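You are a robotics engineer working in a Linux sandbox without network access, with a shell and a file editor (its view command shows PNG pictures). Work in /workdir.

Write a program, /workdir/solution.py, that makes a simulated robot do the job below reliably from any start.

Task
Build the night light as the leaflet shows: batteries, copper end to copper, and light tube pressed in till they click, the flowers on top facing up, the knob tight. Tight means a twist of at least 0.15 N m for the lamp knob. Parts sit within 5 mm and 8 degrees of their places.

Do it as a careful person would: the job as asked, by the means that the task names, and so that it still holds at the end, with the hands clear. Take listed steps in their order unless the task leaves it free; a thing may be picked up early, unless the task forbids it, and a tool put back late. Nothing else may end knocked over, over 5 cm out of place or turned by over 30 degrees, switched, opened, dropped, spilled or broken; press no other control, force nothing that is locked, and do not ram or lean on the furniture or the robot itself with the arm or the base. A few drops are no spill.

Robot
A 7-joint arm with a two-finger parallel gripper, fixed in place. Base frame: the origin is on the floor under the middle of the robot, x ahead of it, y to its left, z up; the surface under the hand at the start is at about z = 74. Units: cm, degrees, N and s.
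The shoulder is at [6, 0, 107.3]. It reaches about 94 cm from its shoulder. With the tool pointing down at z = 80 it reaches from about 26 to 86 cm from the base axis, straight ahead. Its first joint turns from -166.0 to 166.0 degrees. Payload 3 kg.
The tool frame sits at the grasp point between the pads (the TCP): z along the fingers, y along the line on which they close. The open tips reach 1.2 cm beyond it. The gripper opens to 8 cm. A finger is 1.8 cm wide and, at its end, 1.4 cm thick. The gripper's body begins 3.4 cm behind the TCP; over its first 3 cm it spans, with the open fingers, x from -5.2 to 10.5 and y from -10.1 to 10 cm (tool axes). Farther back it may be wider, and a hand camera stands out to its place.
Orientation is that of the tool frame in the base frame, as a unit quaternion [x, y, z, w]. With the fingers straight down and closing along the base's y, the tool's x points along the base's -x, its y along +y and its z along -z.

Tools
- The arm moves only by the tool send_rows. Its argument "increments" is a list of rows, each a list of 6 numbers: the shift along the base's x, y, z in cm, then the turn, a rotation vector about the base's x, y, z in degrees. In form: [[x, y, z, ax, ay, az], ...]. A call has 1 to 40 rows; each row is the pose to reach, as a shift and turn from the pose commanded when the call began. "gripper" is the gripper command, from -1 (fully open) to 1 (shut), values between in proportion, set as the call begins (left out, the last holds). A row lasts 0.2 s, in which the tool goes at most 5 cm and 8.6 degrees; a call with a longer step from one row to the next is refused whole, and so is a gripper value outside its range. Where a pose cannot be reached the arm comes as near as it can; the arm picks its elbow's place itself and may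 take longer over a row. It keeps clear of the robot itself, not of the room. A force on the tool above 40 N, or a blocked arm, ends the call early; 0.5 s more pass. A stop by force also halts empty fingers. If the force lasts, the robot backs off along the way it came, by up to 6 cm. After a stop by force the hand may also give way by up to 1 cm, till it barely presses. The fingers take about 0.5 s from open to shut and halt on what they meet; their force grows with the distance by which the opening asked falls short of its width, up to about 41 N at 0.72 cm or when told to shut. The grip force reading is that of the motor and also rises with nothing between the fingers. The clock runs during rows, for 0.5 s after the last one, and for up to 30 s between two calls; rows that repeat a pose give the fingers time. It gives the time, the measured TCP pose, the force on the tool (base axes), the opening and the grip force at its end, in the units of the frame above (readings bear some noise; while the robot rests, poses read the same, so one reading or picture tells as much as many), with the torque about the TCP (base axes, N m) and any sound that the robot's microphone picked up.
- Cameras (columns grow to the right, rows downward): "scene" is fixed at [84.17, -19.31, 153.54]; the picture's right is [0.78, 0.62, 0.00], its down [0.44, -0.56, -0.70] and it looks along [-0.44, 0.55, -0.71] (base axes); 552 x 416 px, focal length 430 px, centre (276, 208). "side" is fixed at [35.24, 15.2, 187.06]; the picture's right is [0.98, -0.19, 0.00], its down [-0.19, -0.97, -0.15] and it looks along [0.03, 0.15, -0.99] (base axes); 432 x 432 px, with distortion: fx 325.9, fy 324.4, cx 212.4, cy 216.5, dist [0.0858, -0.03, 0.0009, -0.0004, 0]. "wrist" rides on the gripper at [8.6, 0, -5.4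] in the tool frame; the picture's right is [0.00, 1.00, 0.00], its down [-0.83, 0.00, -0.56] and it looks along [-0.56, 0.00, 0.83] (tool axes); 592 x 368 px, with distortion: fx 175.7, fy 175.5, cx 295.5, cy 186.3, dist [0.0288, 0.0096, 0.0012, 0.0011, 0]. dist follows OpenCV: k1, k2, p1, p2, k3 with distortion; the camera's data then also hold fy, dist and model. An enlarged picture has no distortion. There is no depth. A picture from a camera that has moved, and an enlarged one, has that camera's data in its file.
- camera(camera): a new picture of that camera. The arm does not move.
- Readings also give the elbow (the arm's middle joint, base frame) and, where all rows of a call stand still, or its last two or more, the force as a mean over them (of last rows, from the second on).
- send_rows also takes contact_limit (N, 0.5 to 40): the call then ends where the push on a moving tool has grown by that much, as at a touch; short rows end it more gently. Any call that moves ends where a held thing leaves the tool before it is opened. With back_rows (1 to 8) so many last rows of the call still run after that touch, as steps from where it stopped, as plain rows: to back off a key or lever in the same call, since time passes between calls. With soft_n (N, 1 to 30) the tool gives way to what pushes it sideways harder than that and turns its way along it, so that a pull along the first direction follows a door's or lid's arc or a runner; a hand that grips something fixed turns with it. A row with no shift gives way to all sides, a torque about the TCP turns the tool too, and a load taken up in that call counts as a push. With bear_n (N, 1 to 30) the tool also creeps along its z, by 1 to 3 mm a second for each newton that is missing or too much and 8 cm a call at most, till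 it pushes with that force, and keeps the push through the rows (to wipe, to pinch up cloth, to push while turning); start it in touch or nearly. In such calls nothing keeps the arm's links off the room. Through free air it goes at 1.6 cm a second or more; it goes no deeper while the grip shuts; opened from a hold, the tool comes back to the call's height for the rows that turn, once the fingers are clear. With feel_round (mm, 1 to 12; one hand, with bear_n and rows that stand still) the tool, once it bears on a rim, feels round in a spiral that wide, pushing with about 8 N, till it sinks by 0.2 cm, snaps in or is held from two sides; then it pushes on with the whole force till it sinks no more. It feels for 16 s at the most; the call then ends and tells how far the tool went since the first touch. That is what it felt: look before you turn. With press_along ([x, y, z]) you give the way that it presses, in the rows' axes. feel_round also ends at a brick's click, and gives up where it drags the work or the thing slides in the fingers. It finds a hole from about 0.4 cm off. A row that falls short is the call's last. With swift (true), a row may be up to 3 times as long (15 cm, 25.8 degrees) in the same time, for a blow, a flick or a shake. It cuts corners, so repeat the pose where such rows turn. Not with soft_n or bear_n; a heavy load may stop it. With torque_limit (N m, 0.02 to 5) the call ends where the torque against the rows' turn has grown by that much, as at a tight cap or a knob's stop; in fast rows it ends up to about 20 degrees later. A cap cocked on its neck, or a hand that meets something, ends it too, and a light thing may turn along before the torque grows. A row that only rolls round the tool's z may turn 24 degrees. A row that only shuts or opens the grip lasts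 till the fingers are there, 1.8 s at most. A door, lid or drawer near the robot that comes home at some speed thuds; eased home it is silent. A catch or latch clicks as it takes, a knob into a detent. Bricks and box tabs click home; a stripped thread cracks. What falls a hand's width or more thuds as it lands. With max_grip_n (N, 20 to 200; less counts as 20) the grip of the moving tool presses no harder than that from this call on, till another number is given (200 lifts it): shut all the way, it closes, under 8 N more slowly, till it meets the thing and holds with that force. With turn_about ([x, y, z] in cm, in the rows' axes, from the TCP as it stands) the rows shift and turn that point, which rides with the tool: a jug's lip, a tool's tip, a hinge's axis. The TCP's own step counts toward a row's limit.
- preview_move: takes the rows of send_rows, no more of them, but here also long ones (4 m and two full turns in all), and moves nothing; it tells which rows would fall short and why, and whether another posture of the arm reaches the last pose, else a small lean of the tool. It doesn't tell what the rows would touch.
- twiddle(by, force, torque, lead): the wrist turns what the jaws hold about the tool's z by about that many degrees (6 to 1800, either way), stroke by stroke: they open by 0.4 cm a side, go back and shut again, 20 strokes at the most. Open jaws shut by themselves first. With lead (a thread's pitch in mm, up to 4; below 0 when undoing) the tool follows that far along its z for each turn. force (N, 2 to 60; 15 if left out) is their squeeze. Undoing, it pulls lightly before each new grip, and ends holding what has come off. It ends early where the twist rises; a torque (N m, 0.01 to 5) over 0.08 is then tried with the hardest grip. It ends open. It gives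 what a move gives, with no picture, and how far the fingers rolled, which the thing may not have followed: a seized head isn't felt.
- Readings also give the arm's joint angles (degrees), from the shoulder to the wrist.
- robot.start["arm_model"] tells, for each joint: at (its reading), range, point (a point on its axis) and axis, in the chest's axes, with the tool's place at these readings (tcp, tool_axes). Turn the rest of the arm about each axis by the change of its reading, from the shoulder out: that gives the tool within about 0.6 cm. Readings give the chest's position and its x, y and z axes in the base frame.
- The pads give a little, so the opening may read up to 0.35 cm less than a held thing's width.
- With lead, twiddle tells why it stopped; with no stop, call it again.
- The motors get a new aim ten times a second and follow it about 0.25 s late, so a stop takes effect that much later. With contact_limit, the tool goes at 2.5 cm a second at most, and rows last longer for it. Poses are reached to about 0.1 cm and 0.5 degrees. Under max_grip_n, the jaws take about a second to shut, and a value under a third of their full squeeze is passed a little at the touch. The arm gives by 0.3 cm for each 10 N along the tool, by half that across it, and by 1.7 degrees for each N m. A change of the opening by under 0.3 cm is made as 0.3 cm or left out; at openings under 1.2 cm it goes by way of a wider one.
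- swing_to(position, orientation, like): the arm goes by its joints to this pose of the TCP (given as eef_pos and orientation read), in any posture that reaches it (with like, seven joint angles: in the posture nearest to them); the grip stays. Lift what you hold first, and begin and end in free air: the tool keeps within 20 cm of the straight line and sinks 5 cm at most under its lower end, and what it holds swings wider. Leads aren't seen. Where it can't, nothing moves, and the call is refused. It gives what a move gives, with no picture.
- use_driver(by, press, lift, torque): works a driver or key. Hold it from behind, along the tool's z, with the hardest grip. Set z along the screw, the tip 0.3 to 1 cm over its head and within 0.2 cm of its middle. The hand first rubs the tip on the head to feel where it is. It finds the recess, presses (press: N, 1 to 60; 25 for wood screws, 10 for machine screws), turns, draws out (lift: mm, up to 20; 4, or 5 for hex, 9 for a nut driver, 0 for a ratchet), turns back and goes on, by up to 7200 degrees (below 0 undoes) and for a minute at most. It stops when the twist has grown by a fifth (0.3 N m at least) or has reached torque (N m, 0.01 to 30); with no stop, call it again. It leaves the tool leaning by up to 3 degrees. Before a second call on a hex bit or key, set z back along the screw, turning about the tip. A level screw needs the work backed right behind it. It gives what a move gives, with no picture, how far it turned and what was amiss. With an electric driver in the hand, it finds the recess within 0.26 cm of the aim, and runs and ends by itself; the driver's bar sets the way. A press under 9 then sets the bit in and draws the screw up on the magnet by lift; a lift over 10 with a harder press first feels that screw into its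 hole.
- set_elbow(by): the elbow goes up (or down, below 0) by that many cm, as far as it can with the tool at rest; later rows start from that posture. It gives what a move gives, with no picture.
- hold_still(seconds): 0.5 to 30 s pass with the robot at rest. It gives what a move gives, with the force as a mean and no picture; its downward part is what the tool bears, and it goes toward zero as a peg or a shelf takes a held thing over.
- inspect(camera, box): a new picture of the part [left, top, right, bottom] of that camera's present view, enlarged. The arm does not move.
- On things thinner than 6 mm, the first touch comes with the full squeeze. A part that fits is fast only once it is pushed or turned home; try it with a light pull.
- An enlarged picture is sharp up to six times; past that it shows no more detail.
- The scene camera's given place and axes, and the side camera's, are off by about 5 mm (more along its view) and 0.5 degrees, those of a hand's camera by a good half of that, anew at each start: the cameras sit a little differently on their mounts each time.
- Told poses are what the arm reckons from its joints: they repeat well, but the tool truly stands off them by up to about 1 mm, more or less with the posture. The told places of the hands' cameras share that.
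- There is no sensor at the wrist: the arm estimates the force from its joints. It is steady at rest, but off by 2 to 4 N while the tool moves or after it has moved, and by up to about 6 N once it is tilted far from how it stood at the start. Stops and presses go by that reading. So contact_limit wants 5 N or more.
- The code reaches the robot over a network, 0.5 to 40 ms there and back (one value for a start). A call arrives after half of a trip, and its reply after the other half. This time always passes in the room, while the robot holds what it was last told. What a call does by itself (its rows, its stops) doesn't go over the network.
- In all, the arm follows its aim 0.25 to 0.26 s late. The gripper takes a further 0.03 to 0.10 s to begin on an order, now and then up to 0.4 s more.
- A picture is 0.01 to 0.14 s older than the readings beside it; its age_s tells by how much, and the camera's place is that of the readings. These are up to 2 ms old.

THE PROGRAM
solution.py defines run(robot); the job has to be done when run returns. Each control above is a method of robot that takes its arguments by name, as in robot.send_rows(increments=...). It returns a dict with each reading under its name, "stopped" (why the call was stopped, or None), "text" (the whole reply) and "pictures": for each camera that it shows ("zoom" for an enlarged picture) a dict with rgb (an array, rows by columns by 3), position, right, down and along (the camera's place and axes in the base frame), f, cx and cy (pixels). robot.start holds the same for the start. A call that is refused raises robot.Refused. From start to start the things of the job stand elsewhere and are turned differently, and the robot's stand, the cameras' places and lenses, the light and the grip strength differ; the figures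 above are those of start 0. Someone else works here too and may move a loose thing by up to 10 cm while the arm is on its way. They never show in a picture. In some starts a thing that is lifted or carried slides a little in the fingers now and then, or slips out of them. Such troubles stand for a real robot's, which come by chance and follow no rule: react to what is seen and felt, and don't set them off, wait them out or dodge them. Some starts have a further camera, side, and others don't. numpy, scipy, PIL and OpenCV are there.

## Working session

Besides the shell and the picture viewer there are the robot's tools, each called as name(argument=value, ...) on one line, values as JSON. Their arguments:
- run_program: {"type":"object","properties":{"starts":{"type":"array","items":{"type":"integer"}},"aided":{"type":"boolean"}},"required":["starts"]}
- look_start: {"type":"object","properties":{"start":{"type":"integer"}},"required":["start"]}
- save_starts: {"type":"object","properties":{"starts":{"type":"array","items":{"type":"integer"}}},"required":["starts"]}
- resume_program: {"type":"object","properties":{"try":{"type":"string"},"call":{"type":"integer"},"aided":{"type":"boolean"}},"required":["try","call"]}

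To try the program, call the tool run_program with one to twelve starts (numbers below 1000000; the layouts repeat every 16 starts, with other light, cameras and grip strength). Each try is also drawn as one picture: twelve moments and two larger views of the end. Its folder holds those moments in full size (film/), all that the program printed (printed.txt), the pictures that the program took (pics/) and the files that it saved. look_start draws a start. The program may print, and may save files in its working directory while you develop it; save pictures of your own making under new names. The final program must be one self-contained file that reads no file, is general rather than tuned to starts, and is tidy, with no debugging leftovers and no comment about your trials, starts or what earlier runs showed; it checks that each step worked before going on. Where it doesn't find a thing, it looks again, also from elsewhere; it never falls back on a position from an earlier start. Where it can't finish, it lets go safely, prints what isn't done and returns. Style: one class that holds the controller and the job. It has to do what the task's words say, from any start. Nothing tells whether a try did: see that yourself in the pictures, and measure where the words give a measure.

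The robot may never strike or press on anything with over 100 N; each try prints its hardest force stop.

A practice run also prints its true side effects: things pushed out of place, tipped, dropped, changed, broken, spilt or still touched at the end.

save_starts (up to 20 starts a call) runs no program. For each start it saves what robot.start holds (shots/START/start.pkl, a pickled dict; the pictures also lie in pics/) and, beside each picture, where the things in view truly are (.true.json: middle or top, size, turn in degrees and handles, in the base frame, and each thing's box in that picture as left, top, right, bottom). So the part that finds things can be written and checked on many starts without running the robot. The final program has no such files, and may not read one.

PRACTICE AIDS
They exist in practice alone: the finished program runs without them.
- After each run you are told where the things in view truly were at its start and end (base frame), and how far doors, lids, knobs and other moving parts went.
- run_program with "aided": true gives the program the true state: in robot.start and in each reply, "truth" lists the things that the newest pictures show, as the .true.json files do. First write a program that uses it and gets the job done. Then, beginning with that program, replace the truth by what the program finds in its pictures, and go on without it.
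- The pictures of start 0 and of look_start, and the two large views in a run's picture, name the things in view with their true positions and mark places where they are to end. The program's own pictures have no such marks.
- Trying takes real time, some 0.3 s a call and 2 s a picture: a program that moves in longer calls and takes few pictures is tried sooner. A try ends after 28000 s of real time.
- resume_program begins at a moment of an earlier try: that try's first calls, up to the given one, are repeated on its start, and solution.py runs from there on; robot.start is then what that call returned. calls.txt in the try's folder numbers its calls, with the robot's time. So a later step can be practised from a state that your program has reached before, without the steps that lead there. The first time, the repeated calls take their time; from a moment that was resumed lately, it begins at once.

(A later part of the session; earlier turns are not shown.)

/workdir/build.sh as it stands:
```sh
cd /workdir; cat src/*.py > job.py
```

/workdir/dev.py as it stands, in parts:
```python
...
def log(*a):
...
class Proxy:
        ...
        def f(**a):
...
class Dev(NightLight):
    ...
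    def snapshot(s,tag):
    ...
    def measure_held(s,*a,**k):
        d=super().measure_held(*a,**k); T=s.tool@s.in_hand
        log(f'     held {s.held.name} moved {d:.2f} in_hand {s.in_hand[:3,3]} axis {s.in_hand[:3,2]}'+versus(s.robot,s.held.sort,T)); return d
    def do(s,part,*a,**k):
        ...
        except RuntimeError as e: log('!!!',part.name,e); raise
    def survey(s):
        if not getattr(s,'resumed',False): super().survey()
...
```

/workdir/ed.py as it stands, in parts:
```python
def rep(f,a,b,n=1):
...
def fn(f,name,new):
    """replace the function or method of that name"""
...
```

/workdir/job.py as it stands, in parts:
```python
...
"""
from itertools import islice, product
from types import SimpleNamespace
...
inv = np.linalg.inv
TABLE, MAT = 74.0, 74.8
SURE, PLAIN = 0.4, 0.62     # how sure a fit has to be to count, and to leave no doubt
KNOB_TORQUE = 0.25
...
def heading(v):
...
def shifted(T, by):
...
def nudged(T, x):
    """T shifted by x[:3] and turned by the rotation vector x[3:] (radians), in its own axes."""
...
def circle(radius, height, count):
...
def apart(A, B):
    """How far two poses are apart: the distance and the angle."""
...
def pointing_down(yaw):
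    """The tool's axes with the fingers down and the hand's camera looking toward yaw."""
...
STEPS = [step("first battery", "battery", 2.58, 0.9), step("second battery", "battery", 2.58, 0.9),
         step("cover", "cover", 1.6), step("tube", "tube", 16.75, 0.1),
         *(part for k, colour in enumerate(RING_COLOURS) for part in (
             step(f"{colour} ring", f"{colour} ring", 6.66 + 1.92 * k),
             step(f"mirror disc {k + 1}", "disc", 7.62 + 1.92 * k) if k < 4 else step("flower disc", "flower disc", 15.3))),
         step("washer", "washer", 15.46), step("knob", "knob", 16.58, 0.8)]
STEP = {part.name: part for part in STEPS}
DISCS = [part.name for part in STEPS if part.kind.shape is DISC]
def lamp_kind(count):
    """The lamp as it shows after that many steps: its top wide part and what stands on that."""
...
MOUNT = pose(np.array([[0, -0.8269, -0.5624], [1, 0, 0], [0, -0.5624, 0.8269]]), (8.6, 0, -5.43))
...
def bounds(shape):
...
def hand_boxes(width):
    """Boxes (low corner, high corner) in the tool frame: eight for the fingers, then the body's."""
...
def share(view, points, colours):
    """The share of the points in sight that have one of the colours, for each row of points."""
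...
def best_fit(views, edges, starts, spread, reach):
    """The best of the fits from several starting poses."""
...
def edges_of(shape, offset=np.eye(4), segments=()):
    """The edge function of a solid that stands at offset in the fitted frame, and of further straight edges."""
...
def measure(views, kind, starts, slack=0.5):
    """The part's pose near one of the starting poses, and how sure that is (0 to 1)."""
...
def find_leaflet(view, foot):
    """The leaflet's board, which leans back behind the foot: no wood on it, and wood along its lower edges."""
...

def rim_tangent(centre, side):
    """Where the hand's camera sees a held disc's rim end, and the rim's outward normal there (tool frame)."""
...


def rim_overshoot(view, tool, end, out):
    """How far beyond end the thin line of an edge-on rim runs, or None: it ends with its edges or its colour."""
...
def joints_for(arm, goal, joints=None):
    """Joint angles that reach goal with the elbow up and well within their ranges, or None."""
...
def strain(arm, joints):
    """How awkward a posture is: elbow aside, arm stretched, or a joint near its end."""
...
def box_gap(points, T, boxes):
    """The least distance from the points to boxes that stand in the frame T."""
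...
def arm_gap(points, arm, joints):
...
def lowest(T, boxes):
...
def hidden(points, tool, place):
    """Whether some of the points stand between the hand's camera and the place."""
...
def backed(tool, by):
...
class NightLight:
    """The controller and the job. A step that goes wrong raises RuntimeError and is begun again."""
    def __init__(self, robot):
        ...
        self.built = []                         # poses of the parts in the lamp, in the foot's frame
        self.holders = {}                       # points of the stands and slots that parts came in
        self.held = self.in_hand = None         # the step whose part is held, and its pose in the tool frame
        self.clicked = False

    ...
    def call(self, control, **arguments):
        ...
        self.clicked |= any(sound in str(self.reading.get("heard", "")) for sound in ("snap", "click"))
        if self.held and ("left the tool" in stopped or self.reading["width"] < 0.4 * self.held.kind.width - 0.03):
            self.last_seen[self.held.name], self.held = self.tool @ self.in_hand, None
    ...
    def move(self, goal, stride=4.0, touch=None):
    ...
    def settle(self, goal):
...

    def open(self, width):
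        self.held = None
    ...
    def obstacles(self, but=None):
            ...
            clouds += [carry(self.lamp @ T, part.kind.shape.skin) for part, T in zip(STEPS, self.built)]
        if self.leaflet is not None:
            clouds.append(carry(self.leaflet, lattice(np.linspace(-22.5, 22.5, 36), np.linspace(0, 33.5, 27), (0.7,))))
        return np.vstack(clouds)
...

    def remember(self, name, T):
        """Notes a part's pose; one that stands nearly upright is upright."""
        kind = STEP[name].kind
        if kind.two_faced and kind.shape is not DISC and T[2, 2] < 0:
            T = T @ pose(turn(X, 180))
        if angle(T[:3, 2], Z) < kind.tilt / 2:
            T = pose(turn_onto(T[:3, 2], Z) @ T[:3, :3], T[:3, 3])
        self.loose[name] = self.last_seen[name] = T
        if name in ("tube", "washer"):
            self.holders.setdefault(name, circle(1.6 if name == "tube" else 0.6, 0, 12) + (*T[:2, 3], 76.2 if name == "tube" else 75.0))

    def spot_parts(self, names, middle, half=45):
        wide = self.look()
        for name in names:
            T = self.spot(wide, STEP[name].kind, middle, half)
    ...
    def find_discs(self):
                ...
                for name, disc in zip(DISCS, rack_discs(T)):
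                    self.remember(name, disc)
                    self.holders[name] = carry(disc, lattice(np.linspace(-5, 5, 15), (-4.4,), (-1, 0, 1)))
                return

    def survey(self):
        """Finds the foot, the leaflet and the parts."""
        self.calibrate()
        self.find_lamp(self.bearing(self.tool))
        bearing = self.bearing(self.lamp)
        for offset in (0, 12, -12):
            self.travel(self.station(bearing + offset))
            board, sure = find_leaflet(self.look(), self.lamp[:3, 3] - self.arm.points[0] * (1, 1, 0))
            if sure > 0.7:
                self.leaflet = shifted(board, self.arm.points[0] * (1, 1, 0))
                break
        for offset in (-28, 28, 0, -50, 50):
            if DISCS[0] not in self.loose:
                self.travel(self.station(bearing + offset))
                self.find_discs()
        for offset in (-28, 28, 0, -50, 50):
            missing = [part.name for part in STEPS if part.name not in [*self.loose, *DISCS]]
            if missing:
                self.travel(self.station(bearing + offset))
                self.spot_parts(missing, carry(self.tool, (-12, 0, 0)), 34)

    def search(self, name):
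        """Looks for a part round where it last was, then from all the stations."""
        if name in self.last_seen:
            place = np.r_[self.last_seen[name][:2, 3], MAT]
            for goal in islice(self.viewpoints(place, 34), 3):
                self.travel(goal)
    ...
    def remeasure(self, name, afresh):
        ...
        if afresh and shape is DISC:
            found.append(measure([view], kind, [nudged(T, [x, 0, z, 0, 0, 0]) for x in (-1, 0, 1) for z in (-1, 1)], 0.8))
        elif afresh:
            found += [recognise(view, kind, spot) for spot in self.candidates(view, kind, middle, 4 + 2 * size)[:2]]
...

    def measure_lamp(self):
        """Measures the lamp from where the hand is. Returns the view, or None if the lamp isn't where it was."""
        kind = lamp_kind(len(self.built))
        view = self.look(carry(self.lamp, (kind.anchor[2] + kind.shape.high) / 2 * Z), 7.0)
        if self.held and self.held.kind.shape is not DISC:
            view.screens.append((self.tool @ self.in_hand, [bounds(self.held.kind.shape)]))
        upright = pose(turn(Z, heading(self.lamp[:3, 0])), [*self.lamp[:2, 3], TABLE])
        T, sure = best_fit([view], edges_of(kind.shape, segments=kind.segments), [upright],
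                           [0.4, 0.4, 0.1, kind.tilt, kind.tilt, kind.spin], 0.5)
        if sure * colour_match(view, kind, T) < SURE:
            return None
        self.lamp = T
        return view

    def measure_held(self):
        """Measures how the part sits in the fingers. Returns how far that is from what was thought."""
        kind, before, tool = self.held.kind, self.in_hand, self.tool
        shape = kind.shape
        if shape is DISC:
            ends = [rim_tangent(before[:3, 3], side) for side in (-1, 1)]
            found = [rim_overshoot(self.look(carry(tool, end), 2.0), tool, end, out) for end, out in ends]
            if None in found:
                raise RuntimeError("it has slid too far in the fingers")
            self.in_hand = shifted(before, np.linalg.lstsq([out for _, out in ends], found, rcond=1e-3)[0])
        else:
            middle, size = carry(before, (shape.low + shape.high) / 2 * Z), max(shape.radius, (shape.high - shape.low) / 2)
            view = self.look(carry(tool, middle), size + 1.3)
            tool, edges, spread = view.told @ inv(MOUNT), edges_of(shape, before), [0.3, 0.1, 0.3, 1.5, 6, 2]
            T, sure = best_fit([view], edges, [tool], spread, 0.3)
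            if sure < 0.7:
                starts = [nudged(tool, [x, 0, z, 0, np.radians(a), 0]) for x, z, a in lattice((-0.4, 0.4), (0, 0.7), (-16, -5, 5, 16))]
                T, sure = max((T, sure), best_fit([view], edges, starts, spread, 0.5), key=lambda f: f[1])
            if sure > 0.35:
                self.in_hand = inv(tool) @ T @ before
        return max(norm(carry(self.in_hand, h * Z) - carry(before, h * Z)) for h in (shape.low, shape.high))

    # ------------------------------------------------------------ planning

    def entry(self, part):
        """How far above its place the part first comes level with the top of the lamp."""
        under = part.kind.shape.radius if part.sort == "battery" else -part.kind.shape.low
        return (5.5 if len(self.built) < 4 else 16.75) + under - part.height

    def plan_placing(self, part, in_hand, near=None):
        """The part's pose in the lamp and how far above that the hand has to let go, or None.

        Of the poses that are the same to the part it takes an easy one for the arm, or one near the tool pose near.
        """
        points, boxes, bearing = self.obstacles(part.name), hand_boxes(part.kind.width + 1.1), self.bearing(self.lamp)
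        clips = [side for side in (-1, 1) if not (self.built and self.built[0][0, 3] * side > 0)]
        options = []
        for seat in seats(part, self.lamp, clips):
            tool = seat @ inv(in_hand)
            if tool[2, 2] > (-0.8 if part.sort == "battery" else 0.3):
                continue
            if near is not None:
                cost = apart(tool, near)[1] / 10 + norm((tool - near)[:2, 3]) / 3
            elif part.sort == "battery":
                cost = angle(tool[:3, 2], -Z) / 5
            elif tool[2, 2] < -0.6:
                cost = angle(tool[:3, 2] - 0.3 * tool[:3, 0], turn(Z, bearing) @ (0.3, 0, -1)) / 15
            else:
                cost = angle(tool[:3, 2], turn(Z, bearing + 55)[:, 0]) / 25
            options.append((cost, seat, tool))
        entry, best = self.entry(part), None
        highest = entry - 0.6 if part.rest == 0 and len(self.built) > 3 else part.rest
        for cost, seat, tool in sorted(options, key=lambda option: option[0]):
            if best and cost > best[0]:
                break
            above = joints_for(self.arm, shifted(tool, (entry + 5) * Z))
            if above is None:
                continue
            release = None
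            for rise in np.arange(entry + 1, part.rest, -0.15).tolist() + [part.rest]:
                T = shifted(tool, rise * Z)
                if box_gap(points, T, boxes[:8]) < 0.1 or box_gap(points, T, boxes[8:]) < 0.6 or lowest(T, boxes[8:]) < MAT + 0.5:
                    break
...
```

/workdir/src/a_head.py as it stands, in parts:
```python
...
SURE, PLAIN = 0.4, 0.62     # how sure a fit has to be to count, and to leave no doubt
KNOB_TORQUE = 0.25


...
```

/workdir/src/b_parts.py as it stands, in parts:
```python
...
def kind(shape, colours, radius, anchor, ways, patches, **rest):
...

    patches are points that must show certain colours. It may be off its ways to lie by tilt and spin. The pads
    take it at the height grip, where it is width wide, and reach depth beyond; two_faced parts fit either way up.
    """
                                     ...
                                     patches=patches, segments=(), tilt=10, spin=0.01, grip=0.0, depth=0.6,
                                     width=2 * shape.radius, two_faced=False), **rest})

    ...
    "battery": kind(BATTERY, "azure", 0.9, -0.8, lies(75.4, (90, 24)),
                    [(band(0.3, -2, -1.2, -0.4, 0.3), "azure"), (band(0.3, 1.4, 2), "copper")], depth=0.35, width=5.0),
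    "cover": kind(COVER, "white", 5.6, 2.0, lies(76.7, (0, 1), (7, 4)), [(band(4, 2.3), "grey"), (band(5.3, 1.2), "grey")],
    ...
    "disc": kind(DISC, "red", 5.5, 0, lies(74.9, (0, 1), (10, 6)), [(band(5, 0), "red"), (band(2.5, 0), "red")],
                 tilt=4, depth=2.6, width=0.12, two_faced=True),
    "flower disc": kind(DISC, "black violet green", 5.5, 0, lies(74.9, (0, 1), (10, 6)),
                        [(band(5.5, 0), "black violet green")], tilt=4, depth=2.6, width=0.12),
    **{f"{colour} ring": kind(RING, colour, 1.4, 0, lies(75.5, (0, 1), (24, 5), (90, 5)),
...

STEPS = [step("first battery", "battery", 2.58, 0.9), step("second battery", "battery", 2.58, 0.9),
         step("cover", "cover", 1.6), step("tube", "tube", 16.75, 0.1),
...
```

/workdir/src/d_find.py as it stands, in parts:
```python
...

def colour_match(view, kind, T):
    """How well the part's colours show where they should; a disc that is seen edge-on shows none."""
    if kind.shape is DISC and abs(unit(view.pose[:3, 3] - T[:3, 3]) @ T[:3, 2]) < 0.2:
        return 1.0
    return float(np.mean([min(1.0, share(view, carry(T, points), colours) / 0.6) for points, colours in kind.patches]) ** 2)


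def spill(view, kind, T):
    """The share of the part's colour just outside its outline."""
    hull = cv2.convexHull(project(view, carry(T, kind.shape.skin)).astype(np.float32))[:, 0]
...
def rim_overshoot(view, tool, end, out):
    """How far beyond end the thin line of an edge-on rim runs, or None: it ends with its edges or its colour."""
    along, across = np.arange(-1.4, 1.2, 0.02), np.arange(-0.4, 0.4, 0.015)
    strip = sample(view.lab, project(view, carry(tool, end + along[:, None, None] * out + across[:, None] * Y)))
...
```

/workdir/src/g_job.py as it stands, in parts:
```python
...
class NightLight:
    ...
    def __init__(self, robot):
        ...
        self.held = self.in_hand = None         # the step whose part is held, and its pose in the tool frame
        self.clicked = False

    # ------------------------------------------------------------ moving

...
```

```bash
cd /workdir; cp -r src src_v1; python3 - <<'E'
from ed import *
# ---- parts
rep('a_head.py','KNOB_TORQUE = 0.25','KNOB_TORQUE = 0.25\nSTIFFNESS = 25.0            # of the arm, N per cm')
rep('b_parts.py','''    patches are points that must show certain colours. It may be off its ways to lie by tilt and spin. The pads
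    take it at the height grip, where it is width wide, and reach depth beyond; two_faced parts fit either way up.''',
'''    patches are points that must show certain colours; a disc's back has the colour back. It may be off its ways to
    lie by tilt and spin. The pads take it at the height grip, where it is width wide, and reach depth beyond.
    two_faced parts fit either way up.''')
rep('b_parts.py','width=2 * shape.radius, two_faced=False)','width=2 * shape.radius, two_faced=False, back=None)')
rep('b_parts.py','depth=0.35, width=5.0)','depth=0.25)')
rep('b_parts.py','tilt=4, depth=2.6, width=0.12, two_faced=True)','tilt=4, depth=3.3, two_faced=True)')
rep('b_parts.py','tilt=4, depth=2.6, width=0.12)','tilt=4, depth=2.1, back="red")')
rep('b_parts.py','step("first battery", "battery", 2.58, 0.9), step("second battery", "battery", 2.58, 0.9)','step("first battery", "battery", 2.58, 0.8), step("second battery", "battery", 2.58, 0.8)')
fn('d_find.py','colour_match','''
def colour_match(view, kind, T):
    """How well the part's colours show where they should; a disc that is seen edge-on shows none."""
    facing = unit(view.pose[:3, 3] - T[:3, 3]) @ T[:3, 2]
    if kind.shape is DISC and abs(facing) < 0.2:
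        return 1.0
    shares = [share(view, carry(T, points), kind.back if kind.back and facing < 0 else colours) for points, colours in kind.patches]
    return float(np.mean(np.minimum(1.0, np.array(shares) / 0.6)) ** 2)
''')
rep('d_find.py','np.arange(-1.4, 1.2, 0.02)','np.arange(-2.0, 1.2, 0.02)')
fn('f_plan.py','grasps','''
def span(kind, in_hand):
    """How far the part keeps the pads apart, held by its faces or by its sides."""
    return kind.shape.high - kind.shape.low if abs(in_hand[1, 2]) > 0.7 else kind.width


def squared(kind, in_hand):
    """The part's pose in the tool frame once the pads have squared it and drawn it to their middle."""
    middle = carry(in_hand, kind.grip * Z)
    axis = np.sign(in_hand[1, 2]) * Y if abs(in_hand[1, 2]) > 0.7 else unit(in_hand[:3, 2] * (1, 0, 1))
    R = turn_onto(in_hand[:3, 2], axis) @ in_hand[:3, :3]
    return pose(R, middle * (1, 0, 1) - R @ (kind.grip * Z))


def grasps(kind, T):
    """Poses of the tool that take the part from above, each with how far it is from the plain way (degrees)."""
    axis, middle, ways = T[:3, 2], carry(T, kind.grip * Z), []
    if kind.shape is DISC or kind.shape is BATTERY:
        level = unit(axis * (1, 1, 1 if kind.shape is DISC else 0.5))
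        ways += [(y, turn(y, pitch) @ unit(y * y[2] - Z), abs(pitch)) for y in (level, -level) for pitch in range(-48, 49, 12)]
    if kind.shape is not DISC:
        up = axis if axis[2] > 0 else -axis
        across = unit(np.cross(up, Z)) if up[2] < 0.99 else T[:3, 0]
        for spin, pitch in product(range(0, 360, 15), range(-130, 131, 10)):
            y = turn(up, spin) @ across
            z = turn(y, pitch) @ -up
            ways.append((y, z, min(abs(pitch), angle(z, -Z) + 10)))
    reach = (kind.shape.radius if kind.shape is DISC else 0) + 1.2 - kind.depth
    return [(frame(y, z, middle - reach * z), askew) for y, z, askew in ways if z[2] < -0.65]
''')
fn('f_plan.py','seats','''
def berth(seats, entry, mouth, rest=0.0, highest=0.3, steepest=0.3):
    """Where a part may be put: poses that are all the same to it, and heights above them.

    At entry the part comes level with what stands round, at mouth it may meet a rim, at rest it comes to rest,
    and from highest down it may be let go. The tool's z may point upward by steepest at most.
    """
    return SimpleNamespace(seats=seats, entry=entry, mouth=mouth, rest=rest, highest=highest, steepest=steepest)


def spun(T, two_faced=False, step=10):
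    return [T @ pose(turn(Z, spin) @ turn(X, flip)) for flip in (0, 180)[:1 + two_faced] for spin in range(0, 360, step)]


def berth_in_lamp(part, lamp, built):
    """The part's place in the lamp; built are the poses of the parts that are there already."""
    if part.sort == "battery":
        clips = [side for side in (-1, 1) if not (built and built[0][0, 3] * side > 0)]
        seats = [T for side in clips for T in spun(lamp @ pose(turn(X, -90), (3.3 * side, 0, part.height)), step=5)]
        return berth(seats, 3.6, 1.6, part.rest, part.rest, -0.8)
    entry = (5.5 if len(built) < 4 else 16.75) - part.kind.shape.low - part.height
    slides_home = len(built) > 3 and not part.rest
    return berth(spun(lamp @ pose(None, part.height * Z), part.kind.two_faced), entry, entry, part.rest,
                 entry - 0.45 if slides_home else part.rest)


def berth_on_table(kind, place, tilt):
    """A free place on the table, with the part's axis tilted from the upright by that much."""
    ways = [turn(Z, yaw) @ turn(Y, tilt) for yaw in range(0, 360, 45 if tilt else 360)]
    height = TABLE - (kind.shape.skin @ ways[0][2]).min()
    return berth([T for R in ways for T in spun(pose(R, [*place[:2], height]), kind.two_faced, 15)], 2.0, 0.0, steepest=-0.6)
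''')
E
python3 - <<'E'
import sys; sys.path.insert(0,'/workdir')
from off import *
s=state('020_start2')
print(s.leaflet, s.lamp[:3,3])
pts=carry(s.leaflet, lattice(np.linspace(-21, 21, 36), np.linspace(0, 32.3, 27), (0,)))
print(np.linalg.norm(pts-[39.91,71.74,84],axis=1).min(), pts[[0,26,-27,-1]])
E
```

```text
[[ 0.56  0.48 -0.68 53.63]
 [-0.83  0.32 -0.46 73.38]
 [ 0.    0.82  0.57 74.  ]
 [ 0.    0.    0.    1.  ]] [43.3  59.06 74.05]
15.836120645395038 [[ 41.97  90.85  74.  ]
 [ 57.37 101.14 100.46]
 [ 65.3   55.92  74.  ]
 [ 80.71  66.22 100.46]]
```

```bash
cd /workdir; python3 - <<'E'
from ed import *
import re
p='src/g_job.py'; s=open(p).read()
head=s[:s.index('    # ------------------------------------------------------------ planning')]
tail='''    # ------------------------------------------------------------ planning

    def plan_placing(self, part, in_hand, berth, near=None):
        """How to put the part in a berth, or None: its seat, the tool's pose there, and how far above that to let go.

        Of the seats it takes an easy one for the arm, or one that keeps the tool near the pose near.
        """
        points, boxes = self.obstacles(part.name), hand_boxes(span(part.kind, in_hand) + 1.1)
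        options, best = [], None
        for seat in berth.seats:
            tool, outward = seat @ inv(in_hand), turn(Z, self.bearing(seat))
            if tool[2, 2] > berth.steepest:
                continue
            if near is not None:
                cost = apart(tool, near)[1] / 10 + norm((tool - near)[:2, 3]) / 3
            elif part.sort == "battery":
                cost = angle(tool[:3, 2], -Z) / 5
            elif tool[2, 2] < -0.6:
                cost = angle(tool[:3, 2] - 0.3 * tool[:3, 0], outward @ (0.3, 0, -1)) / 15
            else:
                cost = angle(tool[:3, 2], outward @ turn(Z, 55)[:, 0]) / 25
            options.append((cost, seat, tool))
        for cost, seat, tool in sorted(options, key=lambda option: option[0]):
            if best and cost > best.cost:
                break
            release = np.inf
            for rise in [*np.arange(berth.entry + 1, berth.rest, -0.15), berth.rest]:
                T = shifted(tool, rise * Z)
                if box_gap(points, T, boxes[:8]) < 0.1 or box_gap(points, T, boxes[8:]) < 0.6 or lowest(T, boxes[8:]) < MAT + 0.5:
                    break
                release = rise
            above = joints_for(self.arm, shifted(tool, (berth.entry + 5) * Z)) if release <= berth.highest else None
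            joints = None if above is None else joints_for(self.arm, shifted(tool, release * Z), above)
            if joints is None or arm_gap(points, self.arm, joints) < 1.5:
                continue
            cost += max(strain(self.arm, joints), strain(self.arm, above)) + (release - berth.rest) / 10
            if best is None or cost < best.cost:
                best = SimpleNamespace(cost=cost, berth=berth, seat=seat, tool=tool, release=release)
        return best

    def plan_grasp(self, part, near=None):
        """A pose and an opening for the hand that take the part, clear of all else and if it can be so that it fits."""
        kind, T = part.kind, self.loose[part.name]
        points, skin = self.obstacles(part.name), carry(T, kind.shape.skin)
        ground = TABLE if skin[:, 2].min() < MAT - 0.35 else MAT
        own = skin[np.hypot(*kind.shape.skin[:, :2].T) > kind.width / 2 + 0.2] if part.sort == "cover" else skin[:0]
        options = []
        for (tool, askew), spare in product(grasps(kind, T), (1.8, 0.8)):
            opening = max(1.3, span(kind, inv(tool) @ T) + spare)
            boxes = hand_boxes(opening)
            short = max(0, ground + 0.12 - lowest(tool, boxes[:8])) / -tool[2, 2]
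            while short < 0.6 and box_gap(own, backed(tool, short), boxes) < 0.1:
                short += 0.1
            tool = backed(tool, short)
            if short > kind.depth + 0.2 or lowest(tool, boxes[8:]) < MAT + 0.6 or box_gap(skin, tool, boxes[8:]) < 0.4:
                continue
            room = min(box_gap(points, backed(tool, by), boxes) for by in (0, 1.5, 4, 9))
            if room > 0.15:
                cost = 3 * short + askew / 15 + 2 * max(0, 1.5 - room) + 0.8 * (spare < 1)
                cost += 3 * hidden(points, backed(tool, 4), carry(T, kind.grip * Z)) * (kind.shape is not DISC)
                cost += angle(-tool[:3, 0], T[:3, 3] * (1, 1, 0)) / 400 if near is None else min(0.8, apart(tool, near)[1] / 25)
                options.append((cost, tool, opening))
        berth, fitting, best = berth_in_lamp(part, self.lamp, self.built), {}, None
        for cost, tool, opening in sorted(options, key=lambda option: option[0]):
            if best and cost > best[0]:
                break
            above = joints_for(self.arm, backed(tool, 9))
            joints = None if above is None else joints_for(self.arm, tool, above)
            if joints is None or min(arm_gap(points, self.arm, q) for q in (above, joints)) < 1.5:
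                continue
            in_hand = squared(kind, inv(tool) @ T)
            hold = tuple(np.round(in_hand[:3, 2:].ravel(), 1))
            if hold not in fitting:
                fitting[hold] = self.plan_placing(part, in_hand, berth) is not None
            cost += max(strain(self.arm, joints), strain(self.arm, above)) + 20 * (not fitting[hold])
            if best is None or cost < best[0]:
                best = (cost, tool, opening)
        if best is None:
            del self.loose[part.name]
            raise RuntimeError("there is no way to take it")
        return best[1:]

    def free_places(self, radius):
        """Places where the table shows bare all round, the roomiest first."""
        bearing = self.bearing(self.lamp)
        self.travel(self.station(bearing, 44))
        places = np.array([self.arm.points[0] * (1, 1, 0) + turn(Z, bearing + offset) @ (reach, 0, TABLE)
                           for offset, reach in product(range(-40, 41, 5), range(44, 73, 4))])
        around = np.vstack([circle(r, 0, 24) for r in np.linspace(1, radius + 3, 5)])
        places = places[share(self.look(), places[:, None] + around, "wood") > 0.97]
        room = cdist(places[:, :2], self.obstacles()[:, :2]).min(axis=1) - radius
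        return [places[i] for i in np.argsort(-room) if room[i] > 4]

    def plan_aside(self, part):
        """How to put the held part out of the hand: back in its holder, or on the table, upright if it can be."""
        if part.name in self.homes:
            depth = 1.6 if part.kind.shape is DISC else 1.3
            berths = [berth(spun(self.homes[part.name], part.kind.two_faced, 4), depth + 1, depth, 0, 0.9, -0.6)]
        else:
            places = self.free_places(max(part.kind.shape.radius, part.kind.shape.high))[:4]
            berths = [berth_on_table(part.kind, place, tilt) for tilt in (0, 90)[part.sort == "battery":] for place in places]
        for place in berths:
            plan = self.plan_placing(part, self.in_hand, place, self.taken_at if part.name in self.homes else None)
            if plan:
                return plan
        raise RuntimeError("there is no place to set it down")

    # ------------------------------------------------------------ taking and putting

    def close_in(self, part):
        """Brings the open hand before the part, which has to lie still in two views. Returns the grasp."""
        name, near = part.name, None
        for _ in range(8):
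            if name not in self.loose:
                self.search(name)
            grasp, opening = self.plan_grasp(part, near)
            self.open(opening)
            if part.kind.shape is DISC:
                self.go(shifted(backed(grasp, 6), 9 * self.loose[name][:3, 2]))
            else:
                self.go(backed(grasp, 9))
            near = grasp
            if not self.remeasure(name, True):
                continue
            grasp, narrower = self.plan_grasp(part, near)
            distance, degrees = apart(grasp, near)
            if distance > 2.5 or degrees > 20:
                continue
            if narrower != opening:
                self.open(narrower)
            before = self.loose[name]
            if part.kind.shape is DISC:
                self.move(backed(grasp, 6))
            self.settle(backed(grasp, max(3.5, part.kind.depth + 1.5)))
            if self.remeasure(name, False) and apart(self.loose[name], before)[0] < 0.5:
                return shifted(grasp, carry(self.loose[name], part.kind.grip * Z) - carry(before, part.kind.grip * Z))
            self.move(backed(grasp, 9))
        raise RuntimeError("it does not lie still where the hand can take it")

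    def fetch(self, part):
        """Takes the part and lifts it clear."""
        self.seat, self.clicked = None, False
        grasp = self.close_in(part)
        self.move(backed(grasp, max(2.2, part.kind.depth + 0.5)))
        self.move(grasp, 0.4, touch=6)
        if apart(self.tool, grasp)[0] > min(part.kind.depth, 1) + 0.25:
            raise RuntimeError("something is in the way of the fingers")
        in_hand = squared(part.kind, inv(self.tool) @ self.loose[part.name])
        self.shut(25 if part.sort == "washer" else 200)
        if not -0.45 < self.reading["width"] - span(part.kind, in_hand) < 0.3:
            raise RuntimeError("the fingers did not close on it as they should")
        del self.loose[part.name]
        self.held, self.in_hand, self.taken_at = part, in_hand, self.tool
        self.move(shifted(self.tool, 3 * Z), 0.7)
        self.move(shifted(self.tool, 3 * Z))

    def bring(self, part):
        """Carries the part over its place and measures it and the lamp from there. Returns the plan to put it."""
        plan, settled, doubts = None, False, 0
        for _ in range(7):
            plan = self.plan_placing(part, self.in_hand, berth_in_lamp(part, self.lamp, self.built), plan and plan.tool)
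            if plan is None:
                raise RuntimeError("it cannot be placed as it is held")
            if settled:
                return plan
            above, before = shifted(plan.tool, (plan.berth.entry + 4 + 2 * doubts) * Z), self.lamp
            self.go(shifted(above, -7 * unit(above[:3, 0] * (1, 1, 0))) if part.sort == "cover" else above)
            slid = self.measure_held()
            doubts += slid is None
            if doubts > 1:
                raise RuntimeError("it does not show clearly in the fingers")
            if self.measure_lamp():
                settled = slid is not None and slid < 0.35 and apart(self.lamp, before)[0] < 1.5
            else:
                self.find_lamp(self.bearing(self.lamp))
        raise RuntimeError("it does not keep still over the lamp")

    def lower(self, plan, sway):
        """Lowers the held part into its berth, swaying it past each rim that it meets. Tells whether it got in."""
        def height():
            return (self.tool - plan.tool)[2, 3]

        if norm((self.tool - plan.tool)[:2, 3]) > 1.5:
            self.move(shifted(plan.tool, height() * Z))
        self.move(shifted(plan.tool, (plan.berth.entry + 1.2) * Z), 2.0)
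        mouth = plan.berth.mouth
        for _ in range(3):
            self.settle(shifted(plan.tool, (max(mouth, plan.release) + 0.3) * Z))
            rest, depth = self.reading["force"][2], height() - max(plan.release, mouth - 0.9)
            for drop in np.diff(np.linspace(0, depth, int(depth / 0.35) + 2)):
                circling = np.vstack([circle(sway, 0, 6), (0, 0, 0)]) - np.outer(np.arange(1, 8) / 7, drop * Z)
                if self.call("send_rows", increments=np.pad(circling, ((0, 0), (0, 3))).tolist()) or self.push(rest) > 7:
                    self.ease_off(rest)
                    return height() < max(plan.release + 0.25, plan.berth.highest - 0.75)
            if height() > plan.release + 0.15:
                self.move(shifted(plan.tool, plan.release * Z), 0.3, touch=6)
            mouth = height()
            if mouth < max(plan.release + 0.25, plan.berth.highest - 0.75):
                return True
        return False

    def put(self, planner):
        """Puts the held part where planner() plans it, swaying more after each miss."""
        for sway in (0.15, 0.22, 0.32):
            if self.lower(planner(), sway):
                return
            self.rise()
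        raise RuntimeError("it does not go into its place")

    def rise(self):
        """Goes straight up till the fingers and what they hold are clear of all that stands near."""
        points, tool = self.obstacles(), self.tool
        top = points[np.linalg.norm((points - tool[:3, 3])[:, :2], axis=1) < 9, 2].max(initial=MAT + 2)
        low = carry(tool @ self.in_hand, self.held.kind.shape.skin)[:, 2].min() if self.held else np.inf
        rise = min(top + 4.5 - min(low, tool[2, 3]), 20)
        if rise > 0.5:
            self.move(shifted(tool, rise * Z), 2.0)

    def let_go(self):
        """Opens the fingers a little and draws them clear."""
        self.open(max(1.25, self.reading["width"] + 1.1))
        if self.tool[2, 2] > -0.6:
            self.move(backed(self.tool, 4.2), 0.7)
        self.rise()

    def set_down(self):
        """Puts the held part aside, to be taken anew."""
        part, self.seat = self.held, None
        self.rise()
        plan = self.plan_aside(part)
        self.travel(shifted(plan.tool, (plan.berth.entry + 5) * Z))
        self.put(lambda: plan)
        self.remember(part.name, plan.seat)
        self.let_go()

    # ------------------------------------------------------------ the steps

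    def press(self, depth, most):
        """Presses down till a click is heard, by depth and with most (N) at most, and eases off again."""
        rest = self.reading["force"][2]
        for _ in range(int(depth / 0.25)):
            if self.clicked or self.push(rest) > most or self.call("send_rows", increments=[[0, 0, -k / 8, 0, 0, 0] for k in (1, 2)]):
                break
        self.ease_off(rest)

    def press_battery(self):
        """Presses the battery that lies in the clip's mouth home with the shut fingertips."""
        along = unit(self.seat[:3, 2] * np.sign(self.seat[:3, 2] @ self.tool[:3, 1]))
        self.open(5.8)
        self.go(frame(along, -Z, self.seat[:3, 3] + 4.5 * Z))
        self.shut(200)
        self.settle(frame(along, -Z, self.seat[:3, 3] + 2.9 * Z))
        self.press(2.5, 22)

    def hold_from_above(self, part, T):
        """Takes the upright part at T squarely from above, unless it is held that way."""
        grasp = pose(pointing_down(self.bearing(T)), carry(T, (part.kind.grip + 1.2 - part.kind.depth) * Z))
        if not self.held or angle(self.tool[:3, 2], -Z) > 4 or norm((self.tool - grasp)[:2, 3]) > 0.35:
            self.let_go()
            self.open(part.kind.width + 1.8)
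            self.go(backed(grasp, 7))
            self.settle(backed(grasp, 4.5))
            if not self.move(grasp, 0.4, touch=6):
                raise RuntimeError("something is in the way of the fingers")
            self.shut(200)

    def screw_knob(self):
        """Turns the knob down its thread and tightens it."""
        self.held = None
        for _ in range(4):
            if "torque" in self.call("twiddle", by=900, force=15, torque=KNOB_TORQUE, lead=1.5):
                return
        raise RuntimeError("it does not get tight")

    def fasten(self, part, T):
        """Presses or screws home the part that rests at T, if it is one that needs it."""
        if part.sort == "knob":
            self.hold_from_above(part, T)
            self.screw_knob()
        elif part.rest and not self.clicked:
            if part.sort == "battery":
                self.press_battery()
            else:
                self.hold_from_above(part, T)
                self.press(2.0, 28)
            if not self.clicked:
                self.loose[part.name], self.seat, self.held = T, None, None
                raise RuntimeError("it did not click")

    def seated(self, part, above=0.0):
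        """The part's pose if it shows in its seat, or by at most that much above it. Looks from up to four sides."""
        middle = carry(self.seat, (part.kind.shape.low + part.kind.shape.high) / 2 * Z)
        for goal in chain([None], islice(self.viewpoints(middle, 24), 3)):
            if goal is not None:
                self.travel(goal)
            view = self.look(middle, 7.0 if part.sort == "tube" else part.kind.shape.radius + 2.5)
            T, sure = measure([view], part.kind, [shifted(self.seat, rise * Z) for rise in {0, above}], 0.25)
            off = (T - self.seat)[:3, 3]
            if sure > SURE and norm(off - np.clip(off[2], 0, above) * Z) < 0.4:
                return T
        return None

    def do(self, part):
        """One step of the leaflet. A part that got to its place before a mishap is not fetched again."""
        def planner():
            plan = self.bring(part)
            self.seat = plan.seat
            return plan

        T = None if self.seat is None else self.seated(part, part.rest)
        if T is None:
            self.fetch(part)
            self.put(planner)
            T = self.last_seen[part.name] = shifted(self.seat, part.rest * Z)
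        self.fasten(part, T)
        self.let_go()
        if self.seated(part) is None:
            raise RuntimeError("it does not sit in its place")
        self.built.append(inv(self.lamp) @ self.seat)
        self.seat = None

    def recover(self):
        """Gets the hand free after a mishap."""
        if self.held:
            self.set_down()
        else:
            self.let_go()

    def attempt(self, name, work, *arguments, tries=7):
        """Tries a piece of work till it succeeds, and tells whether it did."""
        for count in range(tries):
            try:
                if count:
                    self.recover()
                work(*arguments)
                return True
            except (RuntimeError, self.robot.Refused) as trouble:
                print(f"{name}: {trouble}")
        return False

    def give_up(self):
        """Leaves the hand empty and clear; a part that finds no place is lowered till it rests on something."""
        if not self.attempt("letting go", self.recover, tries=1) and self.held:
            self.move(shifted(self.tool, (TABLE - self.tool[2, 3]) * Z), 1.0, touch=6)
            self.let_go()

    def build(self):
        if self.attempt("survey", self.survey, tries=3) and all(self.attempt(part.name, self.do, part) for part in STEPS[len(self.built):]):
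            print("The night light is built.")
        else:
            self.attempt("letting go", self.give_up, tries=1)
            print("Not done:", ", ".join(part.name for part in STEPS[len(self.built):]))


def run(robot):
    NightLight(robot).build()
'''
open(p,'w').write(head+tail)
rep('a_head.py','from itertools import islice, product','from itertools import chain, islice, product')
rep('g_job.py','''        self.holders = {}                       # points of the stands and slots that parts came in
        self.held = self.in_hand = None         # the step whose part is held, and its pose in the tool frame
''','''        self.homes, self.holders = {}, {}       # poses of parts in their stands and slots, and points on those
        self.held = self.in_hand = None         # the step whose part is held, and its pose in the tool frame
        self.taken_at = self.seat = None        # the tool's pose when it took that part, and the part's in the lamp
''')
rep('g_job.py','''self.reading["width"] < 0.4 * self.held.kind.width - 0.03):''','''self.reading["width"] < 0.6 * span(self.held.kind, self.in_hand) - 0.1):''')
rep('g_job.py','''    def open(self, width):''','''    def push(self, rest):
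        """How much harder the tool presses down than when the force read rest."""
        return self.reading["force"][2] - rest

    def ease_off(self, rest):
        self.call("send_rows", increments=[[0, 0, max(0, self.push(rest)) / STIFFNESS, 0, 0, 0]])

    def open(self, width):''')
rep('g_job.py','''        if self.leaflet is not None:
            clouds.append(''','''        if self.seat is not None and not self.held:
            clouds.append(carry(self.seat, STEPS[len(self.built)].kind.shape.skin))
        if self.leaflet is not None:
            clouds.append(''')
fn('g_job.py','remember','''
    def remember(self, name, T):
        """Notes a part's pose; one that stands nearly upright is upright."""
        kind = STEP[name].kind
        if kind.two_faced and kind.shape is not DISC and T[2, 2] < 0:
            T = T @ pose(turn(X, 180))
        if angle(T[:3, 2], Z) < kind.tilt / 2:
            T = pose(turn_onto(T[:3, 2], Z) @ T[:3, :3], T[:3, 3])
        self.loose[name] = self.last_seen[name] = T
        if name in ("tube", "washer"):
            self.holders.setdefault(name, circle(1.6 if name == "tube" else 0.6, 0, 12) + (*T[:2, 3], 76.2 if name == "tube" else 75.0))
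        if name in self.holders and angle(T[:3, 2], self.homes.get(name, T)[:3, 2]) < 4 and apart(T, self.homes.get(name, T))[0] < 1.5:
            self.homes[name] = T
''')
rep('g_job.py','''                    self.remember(name, disc)
                    self.holders[name] = carry(disc, lattice(np.linspace(-5, 5, 15), (-4.4,), (-1, 0, 1)))''','''                    self.holders[name] = carry(disc, lattice(np.linspace(-5, 5, 15), (-4.4,), (-1, 0, 1)))
                    self.remember(name, disc)''')
fn('g_job.py','survey','''
    def survey(self):
        """Finds the foot, the leaflet and the parts. Small parts that do not show yet are sought in their turn."""
        self.calibrate()
        self.find_lamp(self.bearing(self.tool))
        bearing, base = self.bearing(self.lamp), self.arm.points[0] * (1, 1, 0)
        boards = []
        for offset in (0, 12, -12):
            if not any(sure > 0.7 for _, sure in boards):
                self.travel(self.station(bearing + offset))
                boards.append(find_leaflet(self.look(), self.lamp[:3, 3] - base))
        self.leaflet = shifted(max(boards, key=lambda board: board[1])[0], base)
        for offset in (-28, 28, 0, -50, 50):
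            if DISCS[0] not in self.loose:
                self.travel(self.station(bearing + offset))
                self.find_discs()
        if DISCS[0] not in self.loose:
            raise RuntimeError("the discs are not to be seen")
        for offset in (-28, 28, 0, -50, 50):
            missing = [part.name for part in STEPS if part.name not in self.loose]
            if missing:
                self.travel(self.station(bearing + offset))
                self.spot_parts(missing, carry(self.tool, (-12, 0, 0)), 34)
        if "tube" not in self.loose:
            self.search("tube")
''')
rep('g_job.py','''        """Looks for a part round where it last was, then from all the stations."""
''','''        """Looks for a part in its holder, round where it last was, then from all the stations."""
        if name in self.homes:
            for goal in islice(self.viewpoints(self.homes[name][:3, 3], 26), 2):
                self.travel(goal)
                self.loose[name] = self.homes[name]
                if self.remeasure(name, True):
                    return
''')
rep('g_job.py','''            found.append(measure([view], kind, [nudged(T, [x, 0, z, 0, 0, 0]) for x in (-1, 0, 1) for z in (-1, 1)], 0.8))
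''','''            if found[0][1] < PLAIN:
                found.append(measure([view], kind, list(leaning(T)), 0.8))
''')
rep('d_find.py','def rim_tangent(','''def leaning(T):
    """Poses near T of a disc that stands in its slot: rolled along it, and leaning either way."""
    across = unit(T[:3, 2] * (1, 1, 0))
    along, foot = np.cross(Z, across), T[:3, 3] - 6 * unit(Z - T[:3, 2] * T[2, 2])
    for roll, lean in product((-2.4, -1.2, 0, 1.2, 2.4), (-16, -8, 0, 8, 16)):
        up = turn(along, lean) @ Z
        yield frame(up, turn(along, lean) @ across, foot + roll * along + 6 * up)


def rim_tangent(''')
fn('g_job.py','measure_lamp','''
    def measure_lamp(self):
        """Measures the lamp from where the hand is, and tells whether it stands about where it stood."""
        kind = lamp_kind(len(self.built))
        view = self.look(carry(self.lamp, (kind.anchor[2] + kind.shape.high) / 2 * Z), 7.0)
        if self.held and self.held.kind.shape is not DISC:
            view.screens.append((self.tool @ self.in_hand, [bounds(self.held.kind.shape)]))
        upright = pose(turn(Z, heading(self.lamp[:3, 0])), [*self.lamp[:2, 3], TABLE])
        T, sure = best_fit([view], edges_of(kind.shape, segments=kind.segments), [upright],
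                           [0.4, 0.4, 0.1, kind.tilt, kind.tilt, kind.spin], 0.5)
        found = sure * colour_match(view, kind, T) > SURE
        if found:
            self.lamp = T
        return found
''')
fn('g_job.py','measure_held','''
    def measure_held(self):
        """Measures how the part sits in the fingers. Returns how far that is from what was thought, or None."""
        before, tool, shape = self.in_hand, self.tool, self.held.kind.shape
        if shape is DISC:
            ends = [rim_tangent(before[:3, 3], side) for side in (-1, 1)]
            found = [rim_overshoot(self.look(carry(tool, end), 2.4), tool, end, out) for end, out in ends]
            T = None if None in found else shifted(before, np.linalg.lstsq([out for _, out in ends], found, rcond=1e-3)[0])
            if T is None or T[2, 3] > 5.55:     # farther out, the pads hide one end of the rim
                return None
            self.in_hand = T
        else:
            middle, size = carry(before, (shape.low + shape.high) / 2 * Z), max(shape.radius, (shape.high - shape.low) / 2)
            view = self.look(carry(tool, middle), size + 1.3)
            tool, edges, spread = view.told @ inv(MOUNT), edges_of(shape, before), [0.3, 0.1, 0.3, 1.5, 6, 2]
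            T, sure = best_fit([view], edges, [tool], spread, 0.3)
            if sure < 0.7:
                starts = [nudged(tool, [x, 0, z, 0, np.radians(a), 0])
                          for x, z, a in lattice((-0.8, 0, 0.8), (0, 0.6, 1.2), (-16, -5, 5, 16))]
                T, sure = max((T, sure), best_fit([view], edges, starts, spread, 0.5), key=lambda f: f[1])
            if sure < SURE:
                return None
            self.in_hand = inv(tool) @ T @ before
        return max(norm(carry(self.in_hand, h * Z) - carry(before, h * Z)) for h in (shape.low, shape.high))
''')
s=open('dev.py').read()
s=s.replace("""log(f'     held {s.held.name} moved {d:.2f} in_hand""","""log(f'     held {s.held.name} moved {d and round(d,2)} in_hand""")
s=s.replace("""    def survey(s):""","""    def lower(s,plan,sway):
        r=super().lower(plan,sway); log(f'     lowered {r} sway {sway} left {(s.tool-plan.tool)[2,3]:.2f} release {plan.release:.2f} entry {plan.berth.entry:.2f}'); return r
    def recover(s):
        s.snapshot('recover')
        try: return super().recover()
        except RuntimeError as e: log('!!! recover',e); raise
    def survey(s):""")
open('dev.py','w').write(s)
E
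sh build.sh; python3 -c "import job"; python3 -m pyflakes job.py 2>&1 | head
```

```text
python3.13: No module named pyflakes
```

```bash
cd /workdir; python3 - <<'E'
from ed import *
fn('f_plan.py','berth','''
def berth(seats, entry, **rest):
    """Where a part may be put: poses that are all the same to it, and heights above them.

    At entry the part comes level with what stands round, at mouth it may meet a rim, and at rest it comes to rest.
    From highest down it may be let go, and if it sticks below enough it is in. The tool's z rises by steepest at most.
    """
    return SimpleNamespace(**{**dict(seats=seats, entry=entry, mouth=entry, rest=0.0, highest=0.3, enough=0.0, steepest=0.3), **rest})
''')
fn('f_plan.py','berth_in_lamp','''
def berth_in_lamp(part, lamp, built):
    """The part's place in the lamp; built are the poses of the parts that are there already."""
    if part.sort == "battery":
        clips = [side for side in (-1, 1) if not (built and built[0][0, 3] * side > 0)]
        seats = [T for side in clips for T in spun(lamp @ pose(turn(X, -90), (3.3 * side, 0, part.height)), step=5)]
        return berth(seats, 3.6, mouth=1.6, rest=part.rest, highest=part.rest, steepest=-0.8)
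    seats = spun(lamp @ pose(None, part.height * Z), part.kind.two_faced)
    entry = (5.5 if len(built) < 4 else 16.75) - part.kind.shape.low - part.height
    if len(built) < 4 or part.rest:
        return berth(seats, entry, rest=part.rest, highest=part.rest)
    return berth(seats, entry, highest=entry - 0.45, enough=entry - 1.2)


def berth_at_home(kind, home):
    """The slot, stand or peg that a part came in. A disc may reach its bottom early, having slid in the fingers."""
    seats = spun(home, kind.two_faced, 4)
    if kind.shape is DISC:
        return berth(seats, 1.6 + kind.depth, enough=kind.depth, steepest=-0.6)
    return berth(seats, 1.4, highest=0.6, enough=0.6)
''')
rep('f_plan.py','kind.two_faced, 15)], 2.0, 0.0, steepest=-0.6)','kind.two_faced, 15)], 2.0, mouth=0.0, steepest=-0.6)')
rep('g_job.py','''            depth = 1.6 if part.kind.shape is DISC else 1.3
            berths = [berth(spun(self.homes[part.name], part.kind.two_faced, 4), depth + 1, depth, 0, 0.9, -0.6)]
''','''            berths = [berth_at_home(part.kind, self.homes[part.name])]
''')
fn('g_job.py','lower','''
    def sway_down(self, depth, sway):
        """Goes down by depth in small circles, so that a rim slips over another. Tells whether nothing held it up."""
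        rest = self.reading["force"][2]
        for drop in np.diff(np.linspace(0, depth, int(depth / 0.35) + 2)):
            circling = np.vstack([circle(sway, 0, 6), (0, 0, 0)]) - np.outer(np.arange(1, 8) / 7, drop * Z)
            if self.call("send_rows", increments=np.pad(circling, ((0, 0), (0, 3))).tolist()) or self.push(rest) > 7:
                self.ease_off(rest)
                return False
        return True

    def lower(self, plan, sway):
        """Lowers the held part into its berth, swaying it past each rim that it meets. Tells whether it got in."""
        def height():
            return (self.tool - plan.tool)[2, 3]

        if norm((self.tool - plan.tool)[:2, 3]) > 1.5:
            self.move(shifted(plan.tool, height() * Z))
        self.move(shifted(plan.tool, (plan.berth.entry + 1.2) * Z), 2.0)
        mouth, low_enough = plan.berth.mouth, plan.release + 0.25
        for _ in range(3):
            self.settle(shifted(plan.tool, (max(mouth, plan.release) + 0.3) * Z))
            if not self.sway_down(height() - max(plan.release, mouth - 0.9), sway):
                break
            if height() > low_enough - 0.1:
                self.move(shifted(plan.tool, plan.release * Z), 0.3, touch=6)
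            mouth = height()
            if mouth < low_enough:
                break
        return height() < max(low_enough, plan.berth.enough)
''')
rep('g_job.py','''        self.clicked = False

    # ---''','''        self.clicked, self.misses = False, []   # whether that part has clicked home; grasps that did not work

    # ---''')
rep('g_job.py','''                cost += 3 * hidden(''','''                cost += sum(4 for miss in self.misses if np.all(np.less(apart(tool, miss), (2, 25))))
                cost += 3 * hidden(''')
rep('g_job.py','''        grasp = self.close_in(part)
''','''        grasp = self.close_in(part)
        self.misses.append(grasp)
''')
rep('g_job.py','''        del self.loose[part.name]
        self.held, self.in_hand''','''        del self.loose[part.name], self.misses[-1]
        self.held, self.in_hand''')
E
sh build.sh; cat > t6.py <<'E'
"""offline: can every part of every saved layout be taken (truth poses)?"""
from off import *
import json,time
def scene(n):
    st=pickle.load(open(f'shots/{n}/start.pkl','rb')); s=NightLight(SimpleNamespace(start=st)); T={}
    for f in glob.glob(f'shots/{n}/pics/*.true.json'):
        for t in json.load(open(f))['things']: T[(t['name'],tuple(t['centre']))]=t
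    return s,list(T.values())
if __name__=='__main__':
    s,things=scene(0)
    for t in things: print({k:v for k,v in t.items() if k not in('box',)})
E
python3 t6.py | cut -c1-170
```

```text
{'name': 'lamp foot', 'centre': [46.0, 50.6, 76.7], 'size': [12.2, 12.2, 5.5], 'yaw': -118.0, 'tilt': 0, 'foot_top_z': [74.0, 79.5]}
{'name': 'battery cover', 'centre': [27.0, 64.3, 76.7], 'size': [11.8, 11.8, 3.8], 'yaw': 143.0, 'tilt': 0, 'foot_top_z': [74.8, 78.6]}
{'name': 'red ring', 'centre': [55.2, 15.3, 75.7], 'size': [2.8, 2.7, 1.8], 'yaw': 160.0, 'tilt': 0, 'foot_top_z': [74.8, 76.6]}
{'name': 'mirror disc', 'centre': [64.7, 10.0, 81.2], 'size': [12.0, 12.0, 0.1], 'yaw': -44.0, 'tilt': 90, 'foot_top_z': [75.0, 87.4]}
{'name': 'orange ring', 'centre': [59.4, 42.2, 74.9], 'size': [2.8, 2.7, 1.8], 'yaw': 59.0, 'tilt': 0, 'foot_top_z': [74.0, 75.8]}
{'name': 'mirror disc', 'centre': [68.6, 14.1, 81.2], 'size': [12.0, 12.0, 0.1], 'yaw': -44.0, 'tilt': 90, 'foot_top_z': [75.0, 87.4]}
{'name': 'yellow ring', 'centre': [60.2, 7.7, 75.4], 'size': [2.8, 2.7, 1.8], 'yaw': 100.0, 'tilt': 24, 'foot_top_z': [73.8, 77.0]}
{'name': 'mirror disc', 'centre': [72.5, 18.1, 81.2], 'size': [12.0, 12.0, 0.1], 'yaw': -44.0, 'tilt': 90, 'foot_top_z': [75.0, 87.4]}
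{'name': 'green ring', 'centre': [62.7, 31.6, 75.7], 'size': [2.8, 2.7, 1.8], 'yaw': 0.0, 'tilt': 0, 'foot_top_z': [74.8, 76.6]}
{'name': 'mirror disc', 'centre': [76.4, 22.1, 81.2], 'size': [12.0, 12.0, 0.1], 'yaw': -44.0, 'tilt': 90, 'foot_top_z': [75.0, 87.4]}
{'name': 'blue ring', 'centre': [57.6, 20.6, 75.7], 'size': [2.8, 2.7, 1.8], 'yaw': 24.0, 'tilt': 0, 'foot_top_z': [74.8, 76.6]}
{'name': 'violet flower disc', 'centre': [80.3, 26.2, 81.2], 'size': [12.0, 12.0, 0.1], 'yaw': -44.0, 'tilt': 90, 'foot_top_z': [75.0, 87.4]}
{'name': 'fibre washer', 'centre': [10.5, 64.2, 75.9], 'size': [3.0, 2.9, 0.2], 'yaw': -49.0, 'tilt': 0, 'foot_top_z': [75.8, 76.0]}
{'name': 'lamp battery', 'centre': [3.9, 63.1, 75.5], 'size': [1.4, 5.0, 1.4], 'yaw': -20.0, 'tilt': 0, 'foot_top_z': [74.8, 76.2]}
{'name': 'lamp battery', 'centre': [7.4, 69.3, 75.5], 'size': [1.4, 5.0, 1.4], 'yaw': -89.0, 'tilt': 0, 'foot_top_z': [74.8, 76.2]}
{'name': 'light tube', 'centre': [18.6, 57.3, 81.3], 'size': [2.6, 2.6, 12.4], 'yaw': -49.0, 'tilt': 0, 'foot_top_z': [75.1, 87.5]}
```

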